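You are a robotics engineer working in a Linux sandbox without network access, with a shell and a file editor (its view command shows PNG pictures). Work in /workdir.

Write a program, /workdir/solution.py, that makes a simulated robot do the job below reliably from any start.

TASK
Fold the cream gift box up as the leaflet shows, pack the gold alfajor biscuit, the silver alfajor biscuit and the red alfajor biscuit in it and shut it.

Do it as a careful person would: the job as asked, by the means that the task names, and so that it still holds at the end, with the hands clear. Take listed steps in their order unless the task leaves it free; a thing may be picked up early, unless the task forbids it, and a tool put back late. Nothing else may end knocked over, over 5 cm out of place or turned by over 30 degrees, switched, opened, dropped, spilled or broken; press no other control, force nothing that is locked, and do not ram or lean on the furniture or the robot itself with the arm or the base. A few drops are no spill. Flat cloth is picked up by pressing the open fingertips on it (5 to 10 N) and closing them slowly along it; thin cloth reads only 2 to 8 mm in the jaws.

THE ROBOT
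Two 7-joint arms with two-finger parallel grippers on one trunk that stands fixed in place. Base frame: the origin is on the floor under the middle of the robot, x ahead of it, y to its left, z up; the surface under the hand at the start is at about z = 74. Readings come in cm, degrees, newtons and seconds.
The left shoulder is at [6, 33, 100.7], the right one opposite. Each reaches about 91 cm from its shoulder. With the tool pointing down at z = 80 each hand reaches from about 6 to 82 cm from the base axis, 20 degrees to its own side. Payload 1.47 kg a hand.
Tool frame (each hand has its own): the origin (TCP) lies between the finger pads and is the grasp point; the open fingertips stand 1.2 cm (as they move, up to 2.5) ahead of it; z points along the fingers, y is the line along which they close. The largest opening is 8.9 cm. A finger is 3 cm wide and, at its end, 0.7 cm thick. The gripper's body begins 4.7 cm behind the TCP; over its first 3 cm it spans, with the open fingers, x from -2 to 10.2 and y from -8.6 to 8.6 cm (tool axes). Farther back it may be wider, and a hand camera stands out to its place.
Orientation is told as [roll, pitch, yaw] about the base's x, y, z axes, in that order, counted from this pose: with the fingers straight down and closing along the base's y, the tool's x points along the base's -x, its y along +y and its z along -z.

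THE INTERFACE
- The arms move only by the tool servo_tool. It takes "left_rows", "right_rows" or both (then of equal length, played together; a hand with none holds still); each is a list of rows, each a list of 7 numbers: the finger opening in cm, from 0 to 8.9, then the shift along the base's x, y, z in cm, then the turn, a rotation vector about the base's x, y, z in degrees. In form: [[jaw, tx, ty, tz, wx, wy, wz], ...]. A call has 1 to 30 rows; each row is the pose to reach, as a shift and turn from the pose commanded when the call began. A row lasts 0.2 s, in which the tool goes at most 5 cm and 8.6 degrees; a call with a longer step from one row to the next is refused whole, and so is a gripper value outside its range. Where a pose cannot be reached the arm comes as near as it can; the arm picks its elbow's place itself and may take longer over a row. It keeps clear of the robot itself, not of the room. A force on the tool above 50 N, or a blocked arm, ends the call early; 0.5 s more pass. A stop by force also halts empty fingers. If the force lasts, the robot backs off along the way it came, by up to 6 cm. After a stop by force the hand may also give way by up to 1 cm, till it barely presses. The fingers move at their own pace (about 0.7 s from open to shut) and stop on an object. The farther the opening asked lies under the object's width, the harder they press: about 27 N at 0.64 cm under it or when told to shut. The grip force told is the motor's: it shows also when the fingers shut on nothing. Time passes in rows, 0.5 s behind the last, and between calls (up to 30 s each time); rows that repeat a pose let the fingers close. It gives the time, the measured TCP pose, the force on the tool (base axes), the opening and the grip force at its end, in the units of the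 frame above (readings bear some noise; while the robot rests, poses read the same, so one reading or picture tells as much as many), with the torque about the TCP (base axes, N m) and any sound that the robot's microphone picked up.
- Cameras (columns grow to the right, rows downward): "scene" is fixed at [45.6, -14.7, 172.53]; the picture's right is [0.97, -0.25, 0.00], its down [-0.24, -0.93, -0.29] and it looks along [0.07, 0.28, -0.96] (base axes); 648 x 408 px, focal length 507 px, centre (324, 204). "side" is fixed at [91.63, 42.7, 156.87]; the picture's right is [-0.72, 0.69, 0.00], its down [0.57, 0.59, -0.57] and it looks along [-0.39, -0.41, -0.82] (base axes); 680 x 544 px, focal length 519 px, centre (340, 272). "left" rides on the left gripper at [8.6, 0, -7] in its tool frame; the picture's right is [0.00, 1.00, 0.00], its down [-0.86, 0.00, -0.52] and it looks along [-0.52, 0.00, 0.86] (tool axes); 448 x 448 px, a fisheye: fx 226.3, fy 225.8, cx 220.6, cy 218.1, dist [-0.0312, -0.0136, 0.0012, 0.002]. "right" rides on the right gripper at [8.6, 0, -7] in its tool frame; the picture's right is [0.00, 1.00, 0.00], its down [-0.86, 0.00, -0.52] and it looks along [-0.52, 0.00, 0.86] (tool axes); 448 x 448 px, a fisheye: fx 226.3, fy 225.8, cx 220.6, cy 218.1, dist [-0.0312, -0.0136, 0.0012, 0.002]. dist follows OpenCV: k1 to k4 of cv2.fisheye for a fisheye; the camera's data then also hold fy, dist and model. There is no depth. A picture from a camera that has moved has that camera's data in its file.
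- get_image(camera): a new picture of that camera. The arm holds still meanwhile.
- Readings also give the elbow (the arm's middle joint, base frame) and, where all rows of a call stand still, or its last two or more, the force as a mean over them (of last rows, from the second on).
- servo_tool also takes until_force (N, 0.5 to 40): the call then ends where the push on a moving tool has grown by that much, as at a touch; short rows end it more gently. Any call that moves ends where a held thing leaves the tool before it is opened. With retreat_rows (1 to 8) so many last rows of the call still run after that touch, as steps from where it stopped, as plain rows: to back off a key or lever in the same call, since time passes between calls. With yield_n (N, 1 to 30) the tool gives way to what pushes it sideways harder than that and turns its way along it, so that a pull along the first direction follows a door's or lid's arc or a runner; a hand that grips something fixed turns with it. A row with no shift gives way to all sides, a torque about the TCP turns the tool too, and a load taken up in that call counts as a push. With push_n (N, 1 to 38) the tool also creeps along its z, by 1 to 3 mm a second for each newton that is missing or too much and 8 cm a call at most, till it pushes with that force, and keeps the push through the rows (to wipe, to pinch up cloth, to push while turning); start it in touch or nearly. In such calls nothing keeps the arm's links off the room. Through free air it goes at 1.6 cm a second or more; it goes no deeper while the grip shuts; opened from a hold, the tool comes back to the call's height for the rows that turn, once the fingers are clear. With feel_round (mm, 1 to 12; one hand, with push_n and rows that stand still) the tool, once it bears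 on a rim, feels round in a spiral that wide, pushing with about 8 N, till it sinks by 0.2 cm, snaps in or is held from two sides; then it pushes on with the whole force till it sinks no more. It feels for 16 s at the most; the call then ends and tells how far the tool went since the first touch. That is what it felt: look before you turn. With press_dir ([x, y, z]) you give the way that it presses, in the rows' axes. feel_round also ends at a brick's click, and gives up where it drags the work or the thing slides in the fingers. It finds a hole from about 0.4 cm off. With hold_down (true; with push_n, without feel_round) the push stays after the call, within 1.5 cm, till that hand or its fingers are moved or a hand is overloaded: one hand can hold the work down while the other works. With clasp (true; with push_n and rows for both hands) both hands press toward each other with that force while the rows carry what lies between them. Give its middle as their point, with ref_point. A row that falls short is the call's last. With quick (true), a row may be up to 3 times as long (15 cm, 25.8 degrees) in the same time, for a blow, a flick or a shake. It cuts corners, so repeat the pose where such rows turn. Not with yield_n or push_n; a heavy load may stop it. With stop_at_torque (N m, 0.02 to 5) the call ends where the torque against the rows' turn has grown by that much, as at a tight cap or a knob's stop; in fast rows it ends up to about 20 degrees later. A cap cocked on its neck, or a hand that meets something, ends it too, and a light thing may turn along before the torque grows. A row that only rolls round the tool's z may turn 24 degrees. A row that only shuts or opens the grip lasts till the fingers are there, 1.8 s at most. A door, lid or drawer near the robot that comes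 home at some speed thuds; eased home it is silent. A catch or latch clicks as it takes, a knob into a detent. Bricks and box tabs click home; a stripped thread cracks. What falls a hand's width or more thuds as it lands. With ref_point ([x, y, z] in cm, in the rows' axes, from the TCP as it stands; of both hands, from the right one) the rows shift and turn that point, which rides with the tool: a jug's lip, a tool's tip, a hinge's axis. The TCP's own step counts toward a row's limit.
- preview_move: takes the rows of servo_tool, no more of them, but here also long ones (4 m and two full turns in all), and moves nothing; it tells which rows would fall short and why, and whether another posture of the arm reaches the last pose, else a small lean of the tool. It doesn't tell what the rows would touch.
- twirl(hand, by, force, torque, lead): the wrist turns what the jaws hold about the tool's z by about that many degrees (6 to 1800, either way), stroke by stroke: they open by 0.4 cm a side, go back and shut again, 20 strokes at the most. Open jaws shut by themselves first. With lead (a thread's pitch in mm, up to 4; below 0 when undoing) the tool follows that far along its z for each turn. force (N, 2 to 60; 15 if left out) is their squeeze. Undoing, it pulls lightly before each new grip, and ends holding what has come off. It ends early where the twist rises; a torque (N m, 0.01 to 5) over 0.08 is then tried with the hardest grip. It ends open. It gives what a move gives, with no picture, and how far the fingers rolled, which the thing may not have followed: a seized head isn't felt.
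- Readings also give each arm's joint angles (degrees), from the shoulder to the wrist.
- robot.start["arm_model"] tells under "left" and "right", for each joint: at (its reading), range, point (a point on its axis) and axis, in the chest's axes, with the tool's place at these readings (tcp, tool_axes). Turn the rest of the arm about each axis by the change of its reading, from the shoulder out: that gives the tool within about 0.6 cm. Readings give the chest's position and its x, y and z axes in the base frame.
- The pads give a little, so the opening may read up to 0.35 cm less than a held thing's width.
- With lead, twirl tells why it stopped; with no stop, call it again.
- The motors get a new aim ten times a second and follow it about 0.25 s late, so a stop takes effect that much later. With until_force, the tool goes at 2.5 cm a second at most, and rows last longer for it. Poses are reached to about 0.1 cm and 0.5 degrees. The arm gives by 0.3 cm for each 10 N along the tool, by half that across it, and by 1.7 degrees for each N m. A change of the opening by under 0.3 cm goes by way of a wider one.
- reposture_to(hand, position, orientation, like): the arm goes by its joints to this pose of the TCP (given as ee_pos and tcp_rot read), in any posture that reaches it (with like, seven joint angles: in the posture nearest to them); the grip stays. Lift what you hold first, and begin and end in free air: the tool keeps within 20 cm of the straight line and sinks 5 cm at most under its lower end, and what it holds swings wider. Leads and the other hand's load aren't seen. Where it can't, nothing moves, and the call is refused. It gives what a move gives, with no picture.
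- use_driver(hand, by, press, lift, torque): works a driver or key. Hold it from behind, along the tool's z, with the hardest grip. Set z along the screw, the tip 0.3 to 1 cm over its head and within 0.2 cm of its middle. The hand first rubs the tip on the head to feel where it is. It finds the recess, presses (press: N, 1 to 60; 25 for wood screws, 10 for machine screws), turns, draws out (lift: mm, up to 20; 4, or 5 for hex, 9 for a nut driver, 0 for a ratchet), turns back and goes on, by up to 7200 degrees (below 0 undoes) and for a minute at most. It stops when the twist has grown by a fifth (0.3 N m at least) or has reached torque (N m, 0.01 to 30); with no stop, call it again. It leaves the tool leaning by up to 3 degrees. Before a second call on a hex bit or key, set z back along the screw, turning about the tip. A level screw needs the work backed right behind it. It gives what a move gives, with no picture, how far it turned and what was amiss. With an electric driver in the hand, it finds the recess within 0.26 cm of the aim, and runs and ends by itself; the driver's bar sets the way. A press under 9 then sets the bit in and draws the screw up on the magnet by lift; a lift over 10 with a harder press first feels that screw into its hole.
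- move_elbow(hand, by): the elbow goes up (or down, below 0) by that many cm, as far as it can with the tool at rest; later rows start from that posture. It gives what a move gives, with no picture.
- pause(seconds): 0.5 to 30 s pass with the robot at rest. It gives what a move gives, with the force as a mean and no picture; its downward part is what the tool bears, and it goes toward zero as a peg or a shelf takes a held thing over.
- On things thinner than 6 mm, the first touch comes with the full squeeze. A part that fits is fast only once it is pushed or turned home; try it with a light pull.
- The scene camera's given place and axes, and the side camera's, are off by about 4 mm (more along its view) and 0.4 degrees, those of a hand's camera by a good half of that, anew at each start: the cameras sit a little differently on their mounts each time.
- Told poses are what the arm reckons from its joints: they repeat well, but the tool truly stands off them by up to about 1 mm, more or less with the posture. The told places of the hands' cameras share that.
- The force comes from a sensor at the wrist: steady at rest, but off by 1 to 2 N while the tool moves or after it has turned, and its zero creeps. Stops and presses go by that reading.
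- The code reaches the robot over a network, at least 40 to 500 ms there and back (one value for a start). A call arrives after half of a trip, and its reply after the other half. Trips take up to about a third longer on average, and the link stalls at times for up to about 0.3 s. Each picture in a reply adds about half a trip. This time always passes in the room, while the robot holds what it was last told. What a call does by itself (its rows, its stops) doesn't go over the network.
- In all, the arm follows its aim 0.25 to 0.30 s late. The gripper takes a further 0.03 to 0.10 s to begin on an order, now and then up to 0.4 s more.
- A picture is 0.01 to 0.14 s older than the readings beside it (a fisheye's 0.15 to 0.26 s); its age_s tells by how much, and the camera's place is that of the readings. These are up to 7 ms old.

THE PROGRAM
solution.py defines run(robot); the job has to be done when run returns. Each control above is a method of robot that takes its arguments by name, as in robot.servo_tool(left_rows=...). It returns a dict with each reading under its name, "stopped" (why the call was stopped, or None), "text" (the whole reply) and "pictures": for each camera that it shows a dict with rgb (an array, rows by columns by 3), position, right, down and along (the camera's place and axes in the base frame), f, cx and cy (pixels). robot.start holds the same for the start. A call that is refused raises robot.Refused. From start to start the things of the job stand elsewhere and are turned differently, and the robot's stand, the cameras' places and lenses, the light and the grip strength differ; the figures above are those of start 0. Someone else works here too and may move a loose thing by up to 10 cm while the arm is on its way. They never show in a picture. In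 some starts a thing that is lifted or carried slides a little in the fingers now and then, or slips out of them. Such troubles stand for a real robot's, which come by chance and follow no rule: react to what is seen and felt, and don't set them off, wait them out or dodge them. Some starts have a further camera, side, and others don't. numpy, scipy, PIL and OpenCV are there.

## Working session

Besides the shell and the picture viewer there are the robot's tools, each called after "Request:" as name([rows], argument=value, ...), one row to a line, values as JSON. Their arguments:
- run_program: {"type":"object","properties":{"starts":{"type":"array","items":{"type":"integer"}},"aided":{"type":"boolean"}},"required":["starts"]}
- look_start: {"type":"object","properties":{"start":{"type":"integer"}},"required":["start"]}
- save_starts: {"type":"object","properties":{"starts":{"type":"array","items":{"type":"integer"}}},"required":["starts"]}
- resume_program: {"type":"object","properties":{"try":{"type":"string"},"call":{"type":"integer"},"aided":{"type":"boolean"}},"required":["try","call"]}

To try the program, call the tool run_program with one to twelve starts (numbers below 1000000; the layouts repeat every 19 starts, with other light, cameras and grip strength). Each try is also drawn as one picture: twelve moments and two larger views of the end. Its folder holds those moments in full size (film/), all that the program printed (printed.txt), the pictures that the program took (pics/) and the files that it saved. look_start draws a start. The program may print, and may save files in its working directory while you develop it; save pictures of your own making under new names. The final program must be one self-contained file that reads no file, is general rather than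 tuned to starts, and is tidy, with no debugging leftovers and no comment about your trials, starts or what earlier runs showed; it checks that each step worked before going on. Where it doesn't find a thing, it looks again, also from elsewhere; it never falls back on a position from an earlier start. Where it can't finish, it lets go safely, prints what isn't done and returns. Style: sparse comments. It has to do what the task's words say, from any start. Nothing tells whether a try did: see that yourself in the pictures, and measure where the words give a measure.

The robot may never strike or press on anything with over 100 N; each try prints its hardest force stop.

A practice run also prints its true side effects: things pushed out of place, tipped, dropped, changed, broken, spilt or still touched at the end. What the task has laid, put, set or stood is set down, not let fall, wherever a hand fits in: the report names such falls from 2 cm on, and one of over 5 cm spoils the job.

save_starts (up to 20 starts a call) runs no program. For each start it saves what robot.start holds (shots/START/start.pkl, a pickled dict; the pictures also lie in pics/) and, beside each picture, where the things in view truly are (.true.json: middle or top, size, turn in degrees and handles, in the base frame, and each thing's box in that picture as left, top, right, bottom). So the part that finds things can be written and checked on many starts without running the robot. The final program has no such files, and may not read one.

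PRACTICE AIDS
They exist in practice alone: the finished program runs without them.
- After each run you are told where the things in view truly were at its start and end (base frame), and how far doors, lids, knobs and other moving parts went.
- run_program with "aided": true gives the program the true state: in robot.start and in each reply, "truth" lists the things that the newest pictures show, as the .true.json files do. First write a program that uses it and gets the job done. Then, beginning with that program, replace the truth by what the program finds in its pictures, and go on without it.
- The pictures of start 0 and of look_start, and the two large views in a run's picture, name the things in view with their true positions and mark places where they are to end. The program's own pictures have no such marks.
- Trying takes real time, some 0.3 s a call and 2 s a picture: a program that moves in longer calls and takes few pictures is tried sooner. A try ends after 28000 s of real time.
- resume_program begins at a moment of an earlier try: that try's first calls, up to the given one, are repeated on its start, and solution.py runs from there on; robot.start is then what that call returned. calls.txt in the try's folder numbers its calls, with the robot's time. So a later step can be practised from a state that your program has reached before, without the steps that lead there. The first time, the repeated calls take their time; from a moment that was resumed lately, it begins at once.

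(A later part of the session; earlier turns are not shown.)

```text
truly, parts that move: cream gift box left lid wing turns from 90 (shut) to 0 (open) degrees: 0 at the start, 0 to 160.2 on the way, 94.1 at the end; cream gift box lid turns from 90 (shut) to 0 (open) degrees: -0 at the start, -0.1 to 92.8 on the way, 92.8 at the end; cream gift box lid flap turns from 90 (shut) to 0 (open) degrees: 0 at the start, 0 to 103 on the way, 86.5 at the end; cream gift box left back ear turns from 90 (shut) to 0 (open) degrees: 0 at the start, -8.3 to 146.8 on the way, 89.3 at the end; cream gift box back wall turns from 90 (shut) to 0 (open) degrees: -0 at the start, -0.1 to 90.6 on the way, 87 at the end; cream gift box left side turns from 90 (shut) to 0 (open) degrees: 0 at the start, 0 to 138.4 on the way, 89.6 at the end; cream gift box right lid wing turns from 90 (shut) to 0 (open) degrees: 0 at the start, -0.1 to 158.3 on the way, 93.8 at the end; cream gift box right back ear turns from 90 (shut) to 0 (open) degrees: 0 at the start, -9.2 to 147 on the way, 89.3 at the end
The box is folded, packed and shut.

start 38: the program ran to its end; ended at 1029 s after 593 calls; force stops 0; side effects: none; picture: runs/059_start38/film.png
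truly, at the start (base frame, cm): cream gift box middle [57.4, 5.3, 74.1], turned -94.0 degrees; alfajor biscuit middle [76.2, 24.5, 74.9], turned 19.0 degrees; cream gift box inside top [57.5, 5.3, 74.3], turned -94.0 degrees; alfajor biscuit middle [53.8, -16.1, 74.9], turned -102.0 degrees; alfajor biscuit middle [45.9, 28.4, 74.9], turned 66.0 degrees; cream gift box right front ear middle [48.4, -6.3, 74.1], turned to -0.0 degrees (shut 90.0, open 0.0); cream gift box right side middle [56.4, -6.9, 74.1], turned to 0.0 degrees (shut 90.0, open 0.0); cream gift box left front ear middle [50.3, 18.2, 74.1], turned to -0.0 degrees (shut 90.0, open 0.0); cream gift box wall top middle [47.1, 6.1, 74.1], turned to -0.0 degrees (shut 90.0, open 0.0); cream gift box inner wall middle [44.7, 6.3, 74.1], turned to -0.0 degrees (shut 90.0, open 0.0); cream gift box front wall middle [49.6, 6.0, 74.1], turned to -0.0 degrees (shut 90.0, open 0.0); cream gift box right back ear middle [64.1, -7.5, 74.1], turned to 0.0 degrees (shut 90.0, open 0.0); cream gift box left side middle [58.3, 17.6, 74.1], turned to 0.0 degrees (shut 90.0, open 0.0); cream gift box back wall middle [65.2, 4.7, 74.1], turned to -0.0 degrees (shut 90.0, open 0.0); cream gift box right lid wing middle [71.8, -7.1, 74.1], turned to 0.0 degrees (shut 90.0, open 0.0); cream gift box left back ear middle [66.1, 17.0, 74.1], turned to 0.0 degrees (shut 90.0, open 0.0)
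truly, at the end (base frame, cm): cream gift box middle [54.2, 0.9, 74.1], turned -1.0 degrees; alfajor biscuit middle [54.1, 1.6, 75.2], turned 109.0 degrees; cream gift box inside top [54.2, 1.1, 74.3], turned -1.0 degrees; alfajor biscuit middle [59.8, 0.8, 75.2], turned -16.0 degrees; alfajor biscuit middle [48.2, 1.5, 75.2], turned 155.0 degrees; cream gift box left back ear middle [46.5, 6.4, 76.3], turned to 89.3 degrees (shut 90.0, open 0.0); cream gift box back wall middle [54.3, 6.7, 76.3], turned to 87.1 degrees (shut 90.0, open 0.0); cream gift box wall top middle [54.1, -4.4, 78.5], turned to 88.7 degrees (shut 90.0, open 0.0); cream gift box left front ear middle [46.7, -4.3, 76.3], turned to 89.5 degrees (shut 90.0, open 0.0); cream gift box front wall middle [54.1, -4.8, 76.3], turned to 89.3 degrees (shut 90.0, open 0.0); cream gift box inner wall middle [54.1, -4.0, 76.4], turned to 90.4 degrees (shut 90.0, open 0.0); cream gift box lid flap middle [54.1, -3.6, 76.6], turned to 86.1 degrees (shut 90.0, open 0.0); cream gift box lid middle [54.2, 1.6, 78.4], turned to 93.4 degrees (shut 90.0, open 0.0); cream gift box left lid wing middle [44.6, 1.5, 76.9], turned to 93.0 degrees (shut 90.0, open 0.0); cream gift box right back ear middle [62.0, 6.2, 76.3], turned to 89.3 degrees (shut 90.0, open 0.0); cream gift box left side middle [44.0, 1.0, 76.3], turned to 89.6 degrees (shut 90.0, open 0.0)
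truly, parts that move: cream gift box right front ear turns from 90 (shut) to 0 (open) degrees: -0 at the start, -8.6 to 148.8 on the way, 89.5 at the end; cream gift box right side turns from 90 (shut) to 0 (open) degrees: 0 at the start, -0.1 to 138.5 on the way, 89.1 at the end; cream gift box left front ear turns from 90 (shut) to 0 (open) degrees: -0 at the start, -10.1 to 148.3 on the way, 89.5 at the end; cream gift box wall top turns from 90 (shut) to 0 (open) degrees: -0 at the start, -0.4 to 97.5 on the way, 88.7 at the end; cream gift box inner wall turns from 90 (shut) to 0 (open) degrees: -0 at the start, -1.5 to 107.9 on the way, 90.4 at the end; cream gift box front wall turns from 90 (shut) to 0 (open) degrees: -0 at the start, -0 to 91.2 on the way, 89.3 at the end; cream gift box right back ear turns from 90 (shut) to 0 (open) degrees: 0 at the start, -8.6 to 145.9 on the way, 89.3 at the end; cream gift box left side turns from 90 (shut) to 0 (open) degrees: 0 at the start, 0 to 139.2 on the way, 89.6 at the end
The box is folded, packed and shut.

start 39: the program ran to its end; ended at 1068 s after 617 calls; force stops 0; side effects: none; picture: runs/059_start39/film.png
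truly, at the start (base frame, cm): cream gift box middle [54.9, 6.3, 74.1], turned -85.0 degrees; alfajor biscuit middle [46.9, 32.6, 74.9], turned 12.0 degrees; cream gift box inside top [55.1, 6.3, 74.3], turned -85.0 degrees; alfajor biscuit middle [65.0, -20.3, 74.9], turned 164.0 degrees; alfajor biscuit middle [77.6, 38.7, 74.9], turned -9.0 degrees; cream gift box left front ear middle [45.9, 17.9, 74.1], turned to -0.0 degrees (shut 90.0, open 0.0); cream gift box left side middle [53.9, 18.6, 74.1], turned to 0.0 degrees (shut 90.0, open 0.0); cream gift box right front ear middle [48.0, -6.6, 74.1], turned to -0.0 degrees (shut 90.0, open 0.0); cream gift box left back ear middle [61.6, 19.2, 74.1], turned to 0.0 degrees (shut 90.0, open 0.0); cream gift box right side middle [56.0, -6.0, 74.1], turned to 0.0 degrees (shut 90.0, open 0.0); cream gift box front wall middle [47.1, 5.6, 74.1], turned to -0.0 degrees (shut 90.0, open 0.0); cream gift box wall top middle [44.7, 5.4, 74.1], turned to -0.0 degrees (shut 90.0, open 0.0); cream gift box inner wall middle [42.2, 5.2, 74.1], turned to -0.0 degrees (shut 90.0, open 0.0); cream gift box right back ear middle [63.7, -5.3, 74.1], turned to 0.0 degrees (shut 90.0, open 0.0); cream gift box left lid wing middle [69.3, 18.8, 74.1], turned to 0.0 degrees (shut 90.0, open 0.0); cream gift box back wall middle [62.7, 7.0, 74.1], turned to -0.0 degrees (shut 90.0, open 0.0)
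truly, at the end (base frame, cm): cream gift box middle [54.2, 1.2, 74.1], turned 0.0 degrees; alfajor biscuit middle [54.2, 1.8, 75.2], turned 97.0 degrees; cream gift box inside top [54.2, 1.3, 74.3], turned 0.0 degrees; alfajor biscuit middle [59.8, 1.2, 75.2], turned -108.0 degrees; alfajor biscuit middle [48.2, 1.5, 75.2], turned 81.0 degrees; cream gift box left back ear middle [46.5, 6.5, 76.3], turned to 89.3 degrees (shut 90.0, open 0.0); cream gift box back wall middle [54.2, 6.9, 76.3], turned to 87.0 degrees (shut 90.0, open 0.0); cream gift box wall top middle [54.2, -4.2, 78.5], turned to 87.0 degrees (shut 90.0, open 0.0); cream gift box left front ear middle [46.7, -4.1, 76.3], turned to 89.5 degrees (shut 90.0, open 0.0); cream gift box front wall middle [54.2, -4.5, 76.3], turned to 89.3 degrees (shut 90.0, open 0.0); cream gift box inner wall middle [54.2, -3.8, 76.4], turned to 92.0 degrees (shut 90.0, open 0.0); cream gift box lid flap middle [54.2, -3.3, 76.7], turned to 86.4 degrees (shut 90.0, open 0.0); cream gift box lid middle [54.2, 1.9, 78.4], turned to 93.0 degrees (shut 90.0, open 0.0); cream gift box left lid wing middle [44.6, 1.7, 76.9], turned to 93.4 degrees (shut 90.0, open 0.0); cream gift box right back ear middle [62.0, 6.5, 76.3], turned to 89.3 degrees (shut 90.0, open 0.0); cream gift box left side middle [44.0, 1.2, 76.3], turned to 89.5 degrees (shut 90.0, open 0.0)
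truly, parts that move: cream gift box left front ear turns from 90 (shut) to 0 (open) degrees: -0 at the start, -9.8 to 146.8 on the way, 89.5 at the end; cream gift box left side turns from 90 (shut) to 0 (open) degrees: 0 at the start, 0 to 139.1 on the way, 89.5 at the end; cream gift box right front ear turns from 90 (shut) to 0 (open) degrees: -0 at the start, -9.4 to 148.9 on the way, 89.5 at the end; cream gift box left back ear turns from 90 (shut) to 0 (open) degrees: 0 at the start, -9.8 to 145.6 on the way, 89.3 at the end; cream gift box right side turns from 90 (shut) to 0 (open) degrees: 0 at the start, -0.1 to 138.9 on the way, 88.9 at the end; cream gift box front wall turns from 90 (shut) to 0 (open) degrees: -0 at the start, -0 to 91.2 on the way, 89.3 at the end; cream gift box wall top turns from 90 (shut) to 0 (open) degrees: -0 at the start, -0.4 to 98.3 on the way, 87 at the end; cream gift box inner wall turns from 90 (shut) to 0 (open) degrees: -0 at the start, -1.3 to 110.2 on the way, 92 at the end
The box is folded, packed and shut.

start 40: the program ran to its end; ended at 956 s after 598 calls; force stops 0; side effects: none; picture: runs/059_start40/film.png
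truly, at the start (base frame, cm): cream gift box middle [55.1, 0.8, 74.1], turned -102.0 degrees; alfajor biscuit middle [49.2, 35.3, 74.9], turned 56.0 degrees; cream gift box inside top [55.3, 0.8, 74.3], turned -102.0 degrees; alfajor biscuit middle [62.1, -23.8, 74.9], turned -60.0 degrees; alfajor biscuit middle [61.8, 33.6, 74.9], turned 86.0 degrees; cream gift box right front ear middle [44.7, -9.5, 74.1], turned to -0.0 degrees (shut 90.0, open 0.0); cream gift box right side middle [52.5, -11.2, 74.1], turned to 0.0 degrees (shut 90.0, open 0.0); cream gift box left front ear middle [49.8, 14.5, 74.1], turned to -0.0 degrees (shut 90.0, open 0.0); cream gift box right back ear middle [60.1, -12.8, 74.1], turned to 0.0 degrees (shut 90.0, open 0.0); cream gift box front wall middle [47.4, 2.5, 74.1], turned to -0.0 degrees (shut 90.0, open 0.0); cream gift box wall top middle [45.0, 3.0, 74.1], turned to -0.0 degrees (shut 90.0, open 0.0); cream gift box inner wall middle [42.6, 3.5, 74.1], turned to -0.0 degrees (shut 90.0, open 0.0); cream gift box left side middle [57.7, 12.9, 74.1], turned to 0.0 degrees (shut 90.0, open 0.0); cream gift box back wall middle [62.8, -0.8, 74.1], turned to -0.0 degrees (shut 90.0, open 0.0); cream gift box right lid wing middle [67.8, -13.4, 74.1], turned to 0.0 degrees (shut 90.0, open 0.0); cream gift box left back ear middle [65.3, 11.2, 74.1], turned to 0.0 degrees (shut 90.0, open 0.0)
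truly, at the end (base frame, cm): cream gift box middle [54.1, 0.7, 74.1], turned 0.0 degrees; alfajor biscuit middle [54.2, 1.3, 75.2], turned 146.0 degrees; cream gift box inside top [54.1, 0.9, 74.3], turned 0.0 degrees; alfajor biscuit middle [59.8, 0.6, 75.2], turned 29.0 degrees; alfajor biscuit middle [48.2, 1.3, 75.2], turned 175.0 degrees; cream gift box left back ear middle [46.5, 6.1, 76.3], turned to 89.3 degrees (shut 90.0, open 0.0); cream gift box wall top middle [54.1, -4.6, 78.5], turned to 83.2 degrees (shut 90.0, open 0.0); cream gift box back wall middle [54.2, 6.5, 76.3], turned to 87.0 degrees (shut 90.0, open 0.0); cream gift box left front ear middle [46.6, -4.6, 76.3], turned to 89.5 degrees (shut 90.0, open 0.0); cream gift box front wall middle [54.1, -5.0, 76.3], turned to 89.3 degrees (shut 90.0, open 0.0); cream gift box inner wall middle [54.1, -4.2, 76.4], turned to 95.8 degrees (shut 90.0, open 0.0); cream gift box lid flap middle [54.1, -3.8, 76.8], turned to 86.6 degrees (shut 90.0, open 0.0); cream gift box lid middle [54.1, 1.4, 78.5], turned to 92.8 degrees (shut 90.0, open 0.0); cream gift box left lid wing middle [44.6, 1.3, 76.9], turned to 94.2 degrees (shut 90.0, open 0.0); cream gift box right back ear middle [61.9, 6.0, 76.3], turned to 89.4 degrees (shut 90.0, open 0.0); cream gift box right front ear middle [61.6, -4.7, 76.3], turned to 89.5 degrees (shut 90.0, open 0.0)
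truly, parts that move: cream gift box right front ear turns from 90 (shut) to 0 (open) degrees: -0 at the start, -7.6 to 148.8 on the way, 89.5 at the end; cream gift box right side turns from 90 (shut) to 0 (open) degrees: 0 at the start, 0 to 138 on the way, 88.7 at the end; cream gift box left front ear turns from 90 (shut) to 0 (open) degrees: -0 at the start, -9.8 to 148.2 on the way, 89.5 at the end; cream gift box right back ear turns from 90 (shut) to 0 (open) degrees: 0 at the start, -7.6 to 146.7 on the way, 89.4 at the end; cream gift box front wall turns from 90 (shut) to 0 (open) degrees: -0 at the start, -0 to 91.1 on the way, 89.3 at the end; cream gift box wall top turns from 90 (shut) to 0 (open) degrees: -0 at the start, -0.5 to 97.7 on the way, 83.2 at the end; cream gift box inner wall turns from 90 (shut) to 0 (open) degrees: -0 at the start, -1.2 to 109.2 on the way, 95.8 at the end; cream gift box left side turns from 90 (shut) to 0 (open) degrees: 0 at the start, 0 to 139 on the way, 89.6 at the end
The box is folded, packed and shut.

start 41: the program ran to its end; ended at 1085 s after 606 calls; force stops 0; side effects: none; picture: runs/059_start41/film.png
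truly, at the start (base frame, cm): cream gift box middle [58.7, -11.5, 74.1], turned -25.0 degrees; alfajor biscuit middle [71.8, 19.0, 74.9], turned 20.0 degrees; cream gift box inside top [58.8, -11.3, 74.3], turned -25.0 degrees; alfajor biscuit middle [63.0, -42.1, 74.9], turned 15.0 degrees; alfajor biscuit middle [63.6, 28.1, 74.9], turned 89.0 degrees; cream gift box inner wall middle [53.4, -23.0, 74.1], turned to -0.0 degrees (shut 90.0, open 0.0); cream gift box wall top middle [54.4, -20.8, 74.1], turned to -0.0 degrees (shut 90.0, open 0.0); cream gift box left front ear middle [44.2, -13.6, 74.1], turned to -0.0 degrees (shut 90.0, open 0.0); cream gift box front wall middle [55.5, -18.6, 74.1], turned to -0.0 degrees (shut 90.0, open 0.0); cream gift box left side middle [47.5, -6.3, 74.1], turned to 0.0 degrees (shut 90.0, open 0.0); cream gift box right front ear middle [66.5, -23.9, 74.1], turned to -0.0 degrees (shut 90.0, open 0.0); cream gift box left back ear middle [50.8, 0.7, 74.1], turned to 0.0 degrees (shut 90.0, open 0.0); cream gift box right side middle [69.9, -16.6, 74.1], turned to 0.0 degrees (shut 90.0, open 0.0); cream gift box back wall middle [62.0, -4.3, 74.1], turned to -0.0 degrees (shut 90.0, open 0.0); cream gift box left lid wing middle [54.9, 7.2, 74.1], turned to 0.0 degrees (shut 90.0, open 0.0); cream gift box right back ear middle [73.1, -9.5, 74.1], turned to 0.0 degrees (shut 90.0, open 0.0)
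truly, at the end (base frame, cm): cream gift box middle [55.6, 0.9, 74.1], turned -1.0 degrees; alfajor biscuit middle [55.7, 1.5, 75.2], turned 109.0 degrees; cream gift box inside top [55.6, 1.0, 74.3], turned -1.0 degrees; alfajor biscuit middle [61.2, 0.6, 75.2], turned 104.0 degrees; alfajor biscuit middle [49.6, 1.4, 75.2], turned 178.0 degrees; cream gift box left back ear middle [48.0, 6.3, 76.3], turned to 89.3 degrees (shut 90.0, open 0.0); cream gift box back wall middle [55.7, 6.6, 76.3], turned to 87.0 degrees (shut 90.0, open 0.0); cream gift box wall top middle [55.6, -4.5, 78.5], turned to 87.8 degrees (shut 90.0, open 0.0); cream gift box left front ear middle [48.1, -4.4, 76.3], turned to 89.5 degrees (shut 90.0, open 0.0); cream gift box front wall middle [55.6, -4.8, 76.3], turned to 89.3 degrees (shut 90.0, open 0.0); cream gift box inner wall middle [55.6, -4.1, 76.4], turned to 91.3 degrees (shut 90.0, open 0.0); cream gift box lid flap middle [55.6, -3.7, 76.8], turned to 86.7 degrees (shut 90.0, open 0.0); cream gift box lid middle [55.7, 1.6, 78.5], turned to 92.7 degrees (shut 90.0, open 0.0); cream gift box left lid wing middle [46.0, 1.4, 76.9], turned to 92.1 degrees (shut 90.0, open 0.0); cream gift box left side middle [45.5, 1.0, 76.3], turned to 89.5 degrees (shut 90.0, open 0.0); cream gift box right back ear middle [63.5, 6.1, 76.3], turned to 89.3 degrees (shut 90.0, open 0.0)
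truly, parts that move: cream gift box inner wall turns from 90 (shut) to 0 (open) degrees: -0 at the start, -1.3 to 109.4 on the way, 91.3 at the end; cream gift box wall top turns from 90 (shut) to 0 (open) degrees: -0 at the start, -0.5 to 98.3 on the way, 87.8 at the end; cream gift box left front ear turns from 90 (shut) to 0 (open) degrees: -0 at the start, -9.2 to 147 on the way, 89.5 at the end; cream gift box front wall turns from 90 (shut) to 0 (open) degrees: -0 at the start, -0 to 91.1 on the way, 89.3 at the end; cream gift box left side turns from 90 (shut) to 0 (open) degrees: 0 at the start, -0.1 to 138.8 on the way, 89.5 at the end; cream gift box right front ear turns from 90 (shut) to 0 (open) degrees: -0 at the start, -8.8 to 149.4 on the way, 89.5 at the end; cream gift box left back ear turns from 90 (shut) to 0 (open) degrees: 0 at the start, -9.2 to 144.7 on the way, 89.3 at the end; cream gift box right side turns from 90 (shut) to 0 (open) degrees: 0 at the start, 0 to 138.6 on the way, 89 at the end
The box is folded, packed and shut.

start 42: the program ran to its end; ended at 590 s after 366 calls; force stops 0; side effects: none; picture: runs/059_start42/film.png
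truly, at the start (base frame, cm): cream gift box middle [61.2, -2.4, 74.1], turned -96.0 degrees; alfajor biscuit middle [59.9, 29.3, 74.9], turned -15.0 degrees; cream gift box inside top [61.3, -2.5, 74.3], turned -96.0 degrees; alfajor biscuit middle [86.7, -22.9, 74.9], turned 103.0 degrees; alfajor biscuit middle [69.3, 19.3, 74.9], turned 0.0 degrees; cream gift box right front ear middle [51.8, -13.8, 74.1], turned to -0.0 degrees (shut 90.0, open 0.0); cream gift box inner wall middle [48.5, -1.0, 74.1], turned to -0.0 degrees (shut 90.0, open 0.0); cream gift box wall top middle [50.9, -1.3, 74.1], turned to -0.0 degrees (shut 90.0, open 0.0); cream gift box right side middle [59.8, -14.7, 74.1], turned to 0.0 degrees (shut 90.0, open 0.0); cream gift box front wall middle [53.4, -1.6, 74.1], turned to -0.0 degrees (shut 90.0, open 0.0); cream gift box right back ear middle [67.5, -15.5, 74.1], turned to 0.0 degrees (shut 90.0, open 0.0); cream gift box left front ear middle [54.6, 10.7, 74.1], turned to -0.0 degrees (shut 90.0, open 0.0); cream gift box back wall middle [69.0, -3.3, 74.1], turned to -0.0 degrees (shut 90.0, open 0.0); cream gift box left side middle [62.6, 9.8, 74.1], turned to 0.0 degrees (shut 90.0, open 0.0); cream gift box right lid wing middle [75.2, -15.3, 74.1], turned to 0.0 degrees (shut 90.0, open 0.0)
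truly, at the end (base frame, cm): cream gift box middle [60.3, -2.2, 74.1], turned -1.0 degrees; alfajor biscuit middle [59.9, 29.3, 74.9], turned -15.0 degrees; cream gift box inside top [60.3, -2.0, 74.3], turned -1.0 degrees; alfajor biscuit middle [86.7, -22.9, 74.9], turned 103.0 degrees; alfajor biscuit middle [67.3, 37.5, 74.9], turned 0.0 degrees; cream gift box lid middle [60.6, 12.8, 75.4], turned to 0.0 degrees (shut 90.0, open 0.0); cream gift box back wall middle [60.4, 5.6, 74.4], turned to 7.7 degrees (shut 90.0, open 0.0); cream gift box left back ear middle [52.6, 3.6, 76.3], turned to 82.7 degrees (shut 90.0, open 0.0); cream gift box right back ear middle [68.2, 3.3, 76.3], turned to 81.2 degrees (shut 90.0, open 0.0); cream gift box wall top middle [60.1, -7.6, 78.5], turned to 83.3 degrees (shut 90.0, open 0.0); cream gift box lid flap middle [60.8, 19.6, 76.4], turned to 0.7 degrees (shut 90.0, open 0.0); cream gift box left lid wing middle [49.4, 13.3, 75.5], turned to 0.5 degrees (shut 90.0, open 0.0); cream gift box inner wall middle [60.2, -7.2, 76.4], turned to 95.7 degrees (shut 90.0, open 0.0); cream gift box right lid wing middle [71.9, 12.8, 75.5], turned to 0.6 degrees (shut 90.0, open 0.0); cream gift box front wall middle [60.1, -7.9, 76.3], turned to 89.3 degrees (shut 90.0, open 0.0); cream gift box left front ear middle [52.7, -7.4, 76.3], turned to 89.5 degrees (shut 90.0, open 0.0)
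truly, parts that move: cream gift box right front ear turns from 90 (shut) to 0 (open) degrees: -0 at the start, -9.4 to 147.3 on the way, 89.5 at the end; cream gift box inner wall turns from 90 (shut) to 0 (open) degrees: -0 at the start, -1.8 to 110.2 on the way, 95.7 at the end; cream gift box wall top turns from 90 (shut) to 0 (open) degrees: -0 at the start, -0.5 to 99 on the way, 83.3 at the end; cream gift box right side turns from 90 (shut) to 0 (open) degrees: 0 at the start, 0 to 138.9 on the way, 88.5 at the end; cream gift box front wall turns from 90 (shut) to 0 (open) degrees: -0 at the start, -0 to 91.4 on the way, 89.3 at the end; cream gift box right back ear turns from 90 (shut) to 0 (open) degrees: 0 at the start, -9.4 to 143.7 on the way, 81.2 at the end; cream gift box left front ear turns from 90 (shut) to 0 (open) degrees: -0 at the start, -4.7 to 148.4 on the way, 89.5 at the end; cream gift box back wall turns from 90 (shut) to 0 (open) degrees: -0 at the start, -0.1 to 34.2 on the way, 7.7 at the end
Stopped while folding the back wall: a move ended early (out of reach). Not done: folding the back wall, folding the lid's flap and wings, packing the biscuits, shutting the lid.

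start 43: the program ran to its end; ended at 1052 s after 627 calls; force stops 0; side effects: none; picture: runs/059_start43/film.png
truly, at the start (base frame, cm): cream gift box middle [56.8, 8.8, 74.1], turned -57.0 degrees; alfajor biscuit middle [66.3, 39.1, 74.9], turned 179.0 degrees; cream gift box inside top [56.9, 8.9, 74.3], turned -57.0 degrees; alfajor biscuit middle [63.4, -11.6, 74.9], turned -172.0 degrees; alfajor biscuit middle [50.9, 41.0, 74.9], turned -53.0 degrees; cream gift box inner wall middle [46.1, 1.9, 74.1], turned to -0.0 degrees (shut 90.0, open 0.0); cream gift box wall top middle [48.1, 3.2, 74.1], turned to -0.0 degrees (shut 90.0, open 0.0); cream gift box front wall middle [50.2, 4.6, 74.1], turned to -0.0 degrees (shut 90.0, open 0.0); cream gift box right front ear middle [56.7, -5.8, 74.1], turned to -0.0 degrees (shut 90.0, open 0.0); cream gift box right side middle [63.5, -1.5, 74.1], turned to 0.0 degrees (shut 90.0, open 0.0); cream gift box left front ear middle [43.4, 14.8, 74.1], turned to -0.0 degrees (shut 90.0, open 0.0); cream gift box left side middle [50.1, 19.2, 74.1], turned to 0.0 degrees (shut 90.0, open 0.0); cream gift box back wall middle [63.4, 13.1, 74.1], turned to -0.0 degrees (shut 90.0, open 0.0); cream gift box right back ear middle [70.0, 2.8, 74.1], turned to 0.0 degrees (shut 90.0, open 0.0); cream gift box left back ear middle [56.6, 23.4, 74.1], turned to 0.0 degrees (shut 90.0, open 0.0); cream gift box lid middle [69.5, 17.1, 74.1], turned to -0.0 degrees (shut 90.0, open 0.0)
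truly, at the end (base frame, cm): cream gift box middle [54.2, 1.2, 74.1], turned 0.0 degrees; alfajor biscuit middle [54.2, 1.6, 75.2], turned -91.0 degrees; cream gift box inside top [54.2, 1.4, 74.3], turned 0.0 degrees; alfajor biscuit middle [59.9, 1.1, 75.2], turned -82.0 degrees; alfajor biscuit middle [48.4, 1.4, 75.2], turned 46.0 degrees; cream gift box left back ear middle [46.4, 6.6, 76.3], turned to 89.3 degrees (shut 90.0, open 0.0); cream gift box back wall middle [54.2, 7.0, 76.3], turned to 87.0 degrees (shut 90.0, open 0.0); cream gift box wall top middle [54.2, -4.2, 78.5], turned to 88.3 degrees (shut 90.0, open 0.0); cream gift box left front ear middle [46.7, -4.1, 76.3], turned to 89.5 degrees (shut 90.0, open 0.0); cream gift box front wall middle [54.2, -4.5, 76.3], turned to 89.3 degrees (shut 90.0, open 0.0); cream gift box inner wall middle [54.2, -3.8, 76.4], turned to 90.8 degrees (shut 90.0, open 0.0); cream gift box lid flap middle [54.2, -3.3, 76.8], turned to 86.6 degrees (shut 90.0, open 0.0); cream gift box lid middle [54.2, 1.9, 78.5], turned to 92.8 degrees (shut 90.0, open 0.0); cream gift box left lid wing middle [44.6, 1.7, 76.9], turned to 93.9 degrees (shut 90.0, open 0.0); cream gift box right back ear middle [61.9, 6.5, 76.3], turned to 89.3 degrees (shut 90.0, open 0.0); cream gift box left side middle [44.0, 1.2, 76.3], turned to 89.6 degrees (shut 90.0, open 0.0)
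truly, parts that move: cream gift box inner wall turns from 90 (shut) to 0 (open) degrees: -0 at the start, -1.4 to 108.5 on the way, 90.8 at the end; cream gift box wall top turns from 90 (shut) to 0 (open) degrees: -0 at the start, -0.4 to 98.4 on the way, 88.3 at the end; cream gift box front wall turns from 90 (shut) to 0 (open) degrees: -0 at the start, -0 to 91.1 on the way, 89.3 at the end; cream gift box right front ear turns from 90 (shut) to 0 (open) degrees: -0 at the start, -8.7 to 147.4 on the way, 89.5 at the end; cream gift box right side turns from 90 (shut) to 0 (open) degrees: 0 at the start, 0 to 138.5 on the way, 89 at the end; cream gift box left front ear turns from 90 (shut) to 0 (open) degrees: -0 at the start, -8.6 to 143.9 on the way, 89.5 at the end; cream gift box left side turns from 90 (shut) to 0 (open) degrees: 0 at the start, 0 to 138.5 on the way, 89.6 at the end; cream gift box back wall turns from 90 (shut) to 0 (open) degrees: -0 at the start, -0.1 to 90.6 on the way, 87 at the end
The box is folded, packed and shut.

start 44: the program ran to its end; ended at 1268 s after 641 calls; force stops 0; side effects: none; picture: runs/059_start44/film.png
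truly, at the start (base frame, cm): cream gift box middle [66.1, 0.1, 74.1], turned 74.0 degrees; alfajor biscuit middle [51.9, 24.4, 74.9], turned 62.0 degrees; cream gift box inside top [65.9, 0.1, 74.3], turned 74.0 degrees; alfajor biscuit middle [55.8, -24.9, 74.9], turned -160.0 degrees; alfajor biscuit middle [62.3, 28.8, 74.9], turned -158.0 degrees; cream gift box left lid wing middle [48.2, -6.4, 74.1], turned to 0.0 degrees (shut 90.0, open 0.0); cream gift box left back ear middle [55.2, -9.5, 74.1], turned to 0.0 degrees (shut 90.0, open 0.0); cream gift box right lid wing middle [54.5, 15.2, 74.1], turned to 0.0 degrees (shut 90.0, open 0.0); cream gift box lid flap middle [45.0, 6.3, 74.1], turned to -0.0 degrees (shut 90.0, open 0.0); cream gift box left side middle [62.6, -11.7, 74.1], turned to 0.0 degrees (shut 90.0, open 0.0); cream gift box lid middle [51.6, 4.3, 74.1], turned to -0.0 degrees (shut 90.0, open 0.0); cream gift box right back ear middle [62.1, 14.0, 74.1], turned to 0.0 degrees (shut 90.0, open 0.0); cream gift box back wall middle [58.6, 2.3, 74.1], turned to -0.0 degrees (shut 90.0, open 0.0); cream gift box left front ear middle [70.3, -14.0, 74.1], turned to -0.0 degrees (shut 90.0, open 0.0); cream gift box right side middle [69.6, 11.9, 74.1], turned to 0.0 degrees (shut 90.0, open 0.0)
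truly, at the end (base frame, cm): cream gift box middle [55.2, 1.1, 74.1], turned 0.0 degrees; alfajor biscuit middle [55.4, 1.7, 75.2], turned 152.0 degrees; cream gift box inside top [55.2, 1.3, 74.3], turned 0.0 degrees; alfajor biscuit middle [60.9, 1.0, 75.2], turned -70.0 degrees; alfajor biscuit middle [49.3, 1.5, 75.2], turned -68.0 degrees; cream gift box left back ear middle [47.5, 6.5, 76.3], turned to 89.3 degrees (shut 90.0, open 0.0); cream gift box back wall middle [55.2, 6.9, 76.3], turned to 87.0 degrees (shut 90.0, open 0.0); cream gift box wall top middle [55.2, -4.3, 78.5], turned to 90.2 degrees (shut 90.0, open 0.0); cream gift box left front ear middle [47.7, -4.2, 76.3], turned to 89.5 degrees (shut 90.0, open 0.0); cream gift box front wall middle [55.2, -4.6, 76.3], turned to 89.3 degrees (shut 90.0, open 0.0); cream gift box inner wall middle [55.2, -3.9, 76.3], turned to 88.9 degrees (shut 90.0, open 0.0); cream gift box lid flap middle [55.2, -3.4, 76.8], turned to 86.6 degrees (shut 90.0, open 0.0); cream gift box lid middle [55.2, 1.8, 78.5], turned to 92.8 degrees (shut 90.0, open 0.0); cream gift box left lid wing middle [45.6, 1.6, 76.9], turned to 92.5 degrees (shut 90.0, open 0.0); cream gift box right back ear middle [63.0, 6.4, 76.3], turned to 89.3 degrees (shut 90.0, open 0.0); cream gift box left side middle [45.0, 1.1, 76.3], turned to 89.6 degrees (shut 90.0, open 0.0)
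truly, parts that move: cream gift box left lid wing turns from 90 (shut) to 0 (open) degrees: 0 at the start, -0.1 to 157.3 on the way, 92.5 at the end; cream gift box left back ear turns from 90 (shut) to 0 (open) degrees: 0 at the start, -8.7 to 145.4 on the way, 89.3 at the end; cream gift box right lid wing turns from 90 (shut) to 0 (open) degrees: 0 at the start, -0.1 to 159.3 on the way, 94.7 at the end; cream gift box lid flap turns from 90 (shut) to 0 (open) degrees: -0 at the start, -0 to 102 on the way, 86.6 at the end; cream gift box left side turns from 90 (shut) to 0 (open) degrees: 0 at the start, -0.1 to 138.6 on the way, 89.6 at the end; cream gift box lid turns from 90 (shut) to 0 (open) degrees: -0 at the start, -0.1 to 92.8 on the way, 92.8 at the end; cream gift box right back ear turns from 90 (shut) to 0 (open) degrees: 0 at the start, -9.4 to 147.6 on the way, 89.3 at the end; cream gift box back wall turns from 90 (shut) to 0 (open) degrees: -0 at the start, -0.1 to 90.6 on the way, 87 at the end
The box is folded, packed and shut.

start 45: the program ran to its end; ended at 1185 s after 598 calls; force stops 0; side effects: none; picture: runs/059_start45/film.png
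truly, at the start (base frame, cm): cream gift box middle [53.2, -6.8, 74.1], turned -128.0 degrees; alfajor biscuit middle [54.1, 15.2, 74.9], turned -41.0 degrees; cream gift box inside top [53.3, -6.9, 74.3], turned -128.0 degrees; alfajor biscuit middle [65.0, -33.4, 74.9], turned 150.0 degrees; alfajor biscuit middle [66.1, 31.3, 74.9], turned 178.0 degrees; cream gift box left front ear middle [54.4, 7.9, 74.1], turned to -0.0 degrees (shut 90.0, open 0.0); cream gift box inner wall middle [43.1, 1.1, 74.1], turned to -0.0 degrees (shut 90.0, open 0.0); cream gift box left side middle [60.7, 3.0, 74.1], turned to 0.0 degrees (shut 90.0, open 0.0); cream gift box wall top middle [45.0, -0.4, 74.1], turned to -0.0 degrees (shut 90.0, open 0.0); cream gift box right side middle [45.6, -16.5, 74.1], turned to 0.0 degrees (shut 90.0, open 0.0); cream gift box right front ear middle [39.3, -11.5, 74.1], turned to -0.0 degrees (shut 90.0, open 0.0); cream gift box front wall middle [47.0, -1.9, 74.1], turned to -0.0 degrees (shut 90.0, open 0.0); cream gift box right back ear middle [51.7, -21.2, 74.1], turned to 0.0 degrees (shut 90.0, open 0.0); cream gift box right lid wing middle [58.4, -25.1, 74.1], turned to 0.0 degrees (shut 90.0, open 0.0); cream gift box back wall middle [59.3, -11.6, 74.1], turned to -0.0 degrees (shut 90.0, open 0.0); cream gift box left back ear middle [66.8, -1.8, 74.1], turned to 0.0 degrees (shut 90.0, open 0.0)
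truly, at the end (base frame, cm): cream gift box middle [54.2, 1.1, 74.1], turned 0.0 degrees; alfajor biscuit middle [54.2, 1.8, 75.2], turned 49.0 degrees; cream gift box inside top [54.2, 1.3, 74.3], turned 0.0 degrees; alfajor biscuit middle [59.9, 0.9, 75.2], turned -122.0 degrees; alfajor biscuit middle [48.2, 1.2, 75.2], turned -90.0 degrees; cream gift box left back ear middle [46.5, 6.5, 76.3], turned to 89.3 degrees (shut 90.0, open 0.0); cream gift box back wall middle [54.2, 6.9, 76.3], turned to 87.0 degrees (shut 90.0, open 0.0); cream gift box wall top middle [54.2, -4.2, 78.5], turned to 88.6 degrees (shut 90.0, open 0.0); cream gift box left front ear middle [46.8, -4.2, 76.3], turned to 89.5 degrees (shut 90.0, open 0.0); cream gift box front wall middle [54.2, -4.6, 76.3], turned to 89.3 degrees (shut 90.0, open 0.0); cream gift box inner wall middle [54.2, -3.9, 76.4], turned to 90.4 degrees (shut 90.0, open 0.0); cream gift box lid flap middle [54.2, -3.4, 76.8], turned to 86.7 degrees (shut 90.0, open 0.0); cream gift box lid middle [54.2, 1.8, 78.5], turned to 92.7 degrees (shut 90.0, open 0.0); cream gift box left lid wing middle [44.6, 1.6, 76.9], turned to 93.4 degrees (shut 90.0, open 0.0); cream gift box right back ear middle [62.0, 6.5, 76.3], turned to 89.3 degrees (shut 90.0, open 0.0); cream gift box left side middle [44.1, 1.1, 76.3], turned to 89.7 degrees (shut 90.0, open 0.0)
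truly, parts that move: cream gift box left front ear turns from 90 (shut) to 0 (open) degrees: -0 at the start, -8.4 to 146.1 on the way, 89.5 at the end; cream gift box inner wall turns from 90 (shut) to 0 (open) degrees: -0 at the start, -1.8 to 110.3 on the way, 90.4 at the end; cream gift box left side turns from 90 (shut) to 0 (open) degrees: 0 at the start, 0 to 138.4 on the way, 89.7 at the end; cream gift box wall top turns from 90 (shut) to 0 (open) degrees: -0 at the start, -0.5 to 97.9 on the way, 88.6 at the end; cream gift box right side turns from 90 (shut) to 0 (open) degrees: 0 at the start, 0 to 138.3 on the way, 89 at the end; cream gift box right front ear turns from 90 (shut) to 0 (open) degrees: -0 at the start, -8.2 to 146.8 on the way, 89.5 at the end; cream gift box front wall turns from 90 (shut) to 0 (open) degrees: -0 at the start, -0 to 91 on the way, 89.3 at the end; cream gift box right back ear turns from 90 (shut) to 0 (open) degrees: 0 at the start, -8.1 to 146.8 on the way, 89.3 at the end
The box is folded, packed and shut.

start 46: the program ran to its end; ended at 1017 s after 608 calls; force stops 0; side effects: none; picture: runs/059_start46/film.png
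truly, at the start (base frame, cm): cream gift box middle [61.7, -1.0, 74.1], turned 122.0 degrees; alfajor biscuit middle [40.0, 17.4, 74.9], turned 163.0 degrees; cream gift box inside top [61.6, -1.1, 74.3], turned 122.0 degrees; alfajor biscuit middle [56.7, -37.1, 74.9], turned 101.0 degrees; alfajor biscuit middle [59.2, 20.4, 74.9], turned 54.0 degrees; cream gift box left lid wing middle [54.7, -18.8, 74.1], turned to 0.0 degrees (shut 90.0, open 0.0); cream gift box lid flap middle [43.1, -12.8, 74.1], turned to 0.0 degrees (shut 90.0, open 0.0); cream gift box lid middle [48.9, -9.1, 74.1], turned to -0.0 degrees (shut 90.0, open 0.0); cream gift box right front ear middle [61.9, 13.7, 74.1], turned to -0.0 degrees (shut 90.0, open 0.0); cream gift box left back ear middle [61.7, -15.6, 74.1], turned to 0.0 degrees (shut 90.0, open 0.0); cream gift box right side middle [55.1, 9.4, 74.1], turned to 0.0 degrees (shut 90.0, open 0.0); cream gift box back wall middle [55.1, -5.2, 74.1], turned to -0.0 degrees (shut 90.0, open 0.0); cream gift box right back ear middle [48.6, 5.2, 74.1], turned to 0.0 degrees (shut 90.0, open 0.0); cream gift box right lid wing middle [42.7, 0.2, 74.1], turned to 0.0 degrees (shut 90.0, open 0.0); cream gift box left side middle [68.3, -11.4, 74.1], turned to 0.0 degrees (shut 90.0, open 0.0); cream gift box inner wall middle [72.5, 5.8, 74.1], turned to -0.0 degrees (shut 90.0, open 0.0)
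truly, at the end (base frame, cm): cream gift box middle [54.1, 1.0, 74.1], turned 0.0 degrees; alfajor biscuit middle [54.1, 1.5, 75.2], turned -107.0 degrees; cream gift box inside top [54.1, 1.2, 74.3], turned 0.0 degrees; alfajor biscuit middle [59.7, 0.9, 75.2], turned -171.0 degrees; alfajor biscuit middle [48.2, 1.4, 75.2], turned 143.0 degrees; cream gift box left back ear middle [46.4, 6.4, 76.3], turned to 89.3 degrees (shut 90.0, open 0.0); cream gift box back wall middle [54.2, 6.8, 76.3], turned to 87.0 degrees (shut 90.0, open 0.0); cream gift box wall top middle [54.1, -4.3, 78.5], turned to 87.7 degrees (shut 90.0, open 0.0); cream gift box left front ear middle [46.7, -4.3, 76.3], turned to 89.5 degrees (shut 90.0, open 0.0); cream gift box front wall middle [54.1, -4.7, 76.3], turned to 89.3 degrees (shut 90.0, open 0.0); cream gift box inner wall middle [54.1, -3.9, 76.4], turned to 91.3 degrees (shut 90.0, open 0.0); cream gift box lid flap middle [54.1, -3.5, 76.7], turned to 86.5 degrees (shut 90.0, open 0.0); cream gift box lid middle [54.1, 1.7, 78.4], turned to 92.9 degrees (shut 90.0, open 0.0); cream gift box right back ear middle [61.9, 6.4, 76.3], turned to 89.3 degrees (shut 90.0, open 0.0); cream gift box left lid wing middle [44.5, 1.5, 76.9], turned to 92.9 degrees (shut 90.0, open 0.0); cream gift box left side middle [44.0, 1.1, 76.3], turned to 89.5 degrees (shut 90.0, open 0.0)
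truly, parts that move: cream gift box left lid wing turns from 90 (shut) to 0 (open) degrees: 0 at the start, 0 to 157.9 on the way, 92.9 at the end; cream gift box lid flap turns from 90 (shut) to 0 (open) degrees: 0 at the start, 0 to 104.3 on the way, 86.5 at the end; cream gift box lid turns from 90 (shut) to 0 (open) degrees: -0 at the start, -0.2 to 92.9 on the way, 92.9 at the end; cream gift box right front ear turns from 90 (shut) to 0 (open) degrees: -0 at the start, -7.6 to 147.7 on the way, 89.5 at the end; cream gift box left back ear turns from 90 (shut) to 0 (open) degrees: 0 at the start, -9.5 to 144.7 on the way, 89.3 at the end; cream gift box right side turns from 90 (shut) to 0 (open) degrees: 0 at the start, -0.2 to 138 on the way, 89 at the end; cream gift box back wall turns from 90 (shut) to 0 (open) degrees: -0 at the start, -0.1 to 90.6 on the way, 87 at the end; cream gift box right back ear turns from 90 (shut) to 0 (open) degrees: 0 at the start, -7.6 to 145.4 on the way, 89.3 at the end
The box is folded, packed and shut.
```

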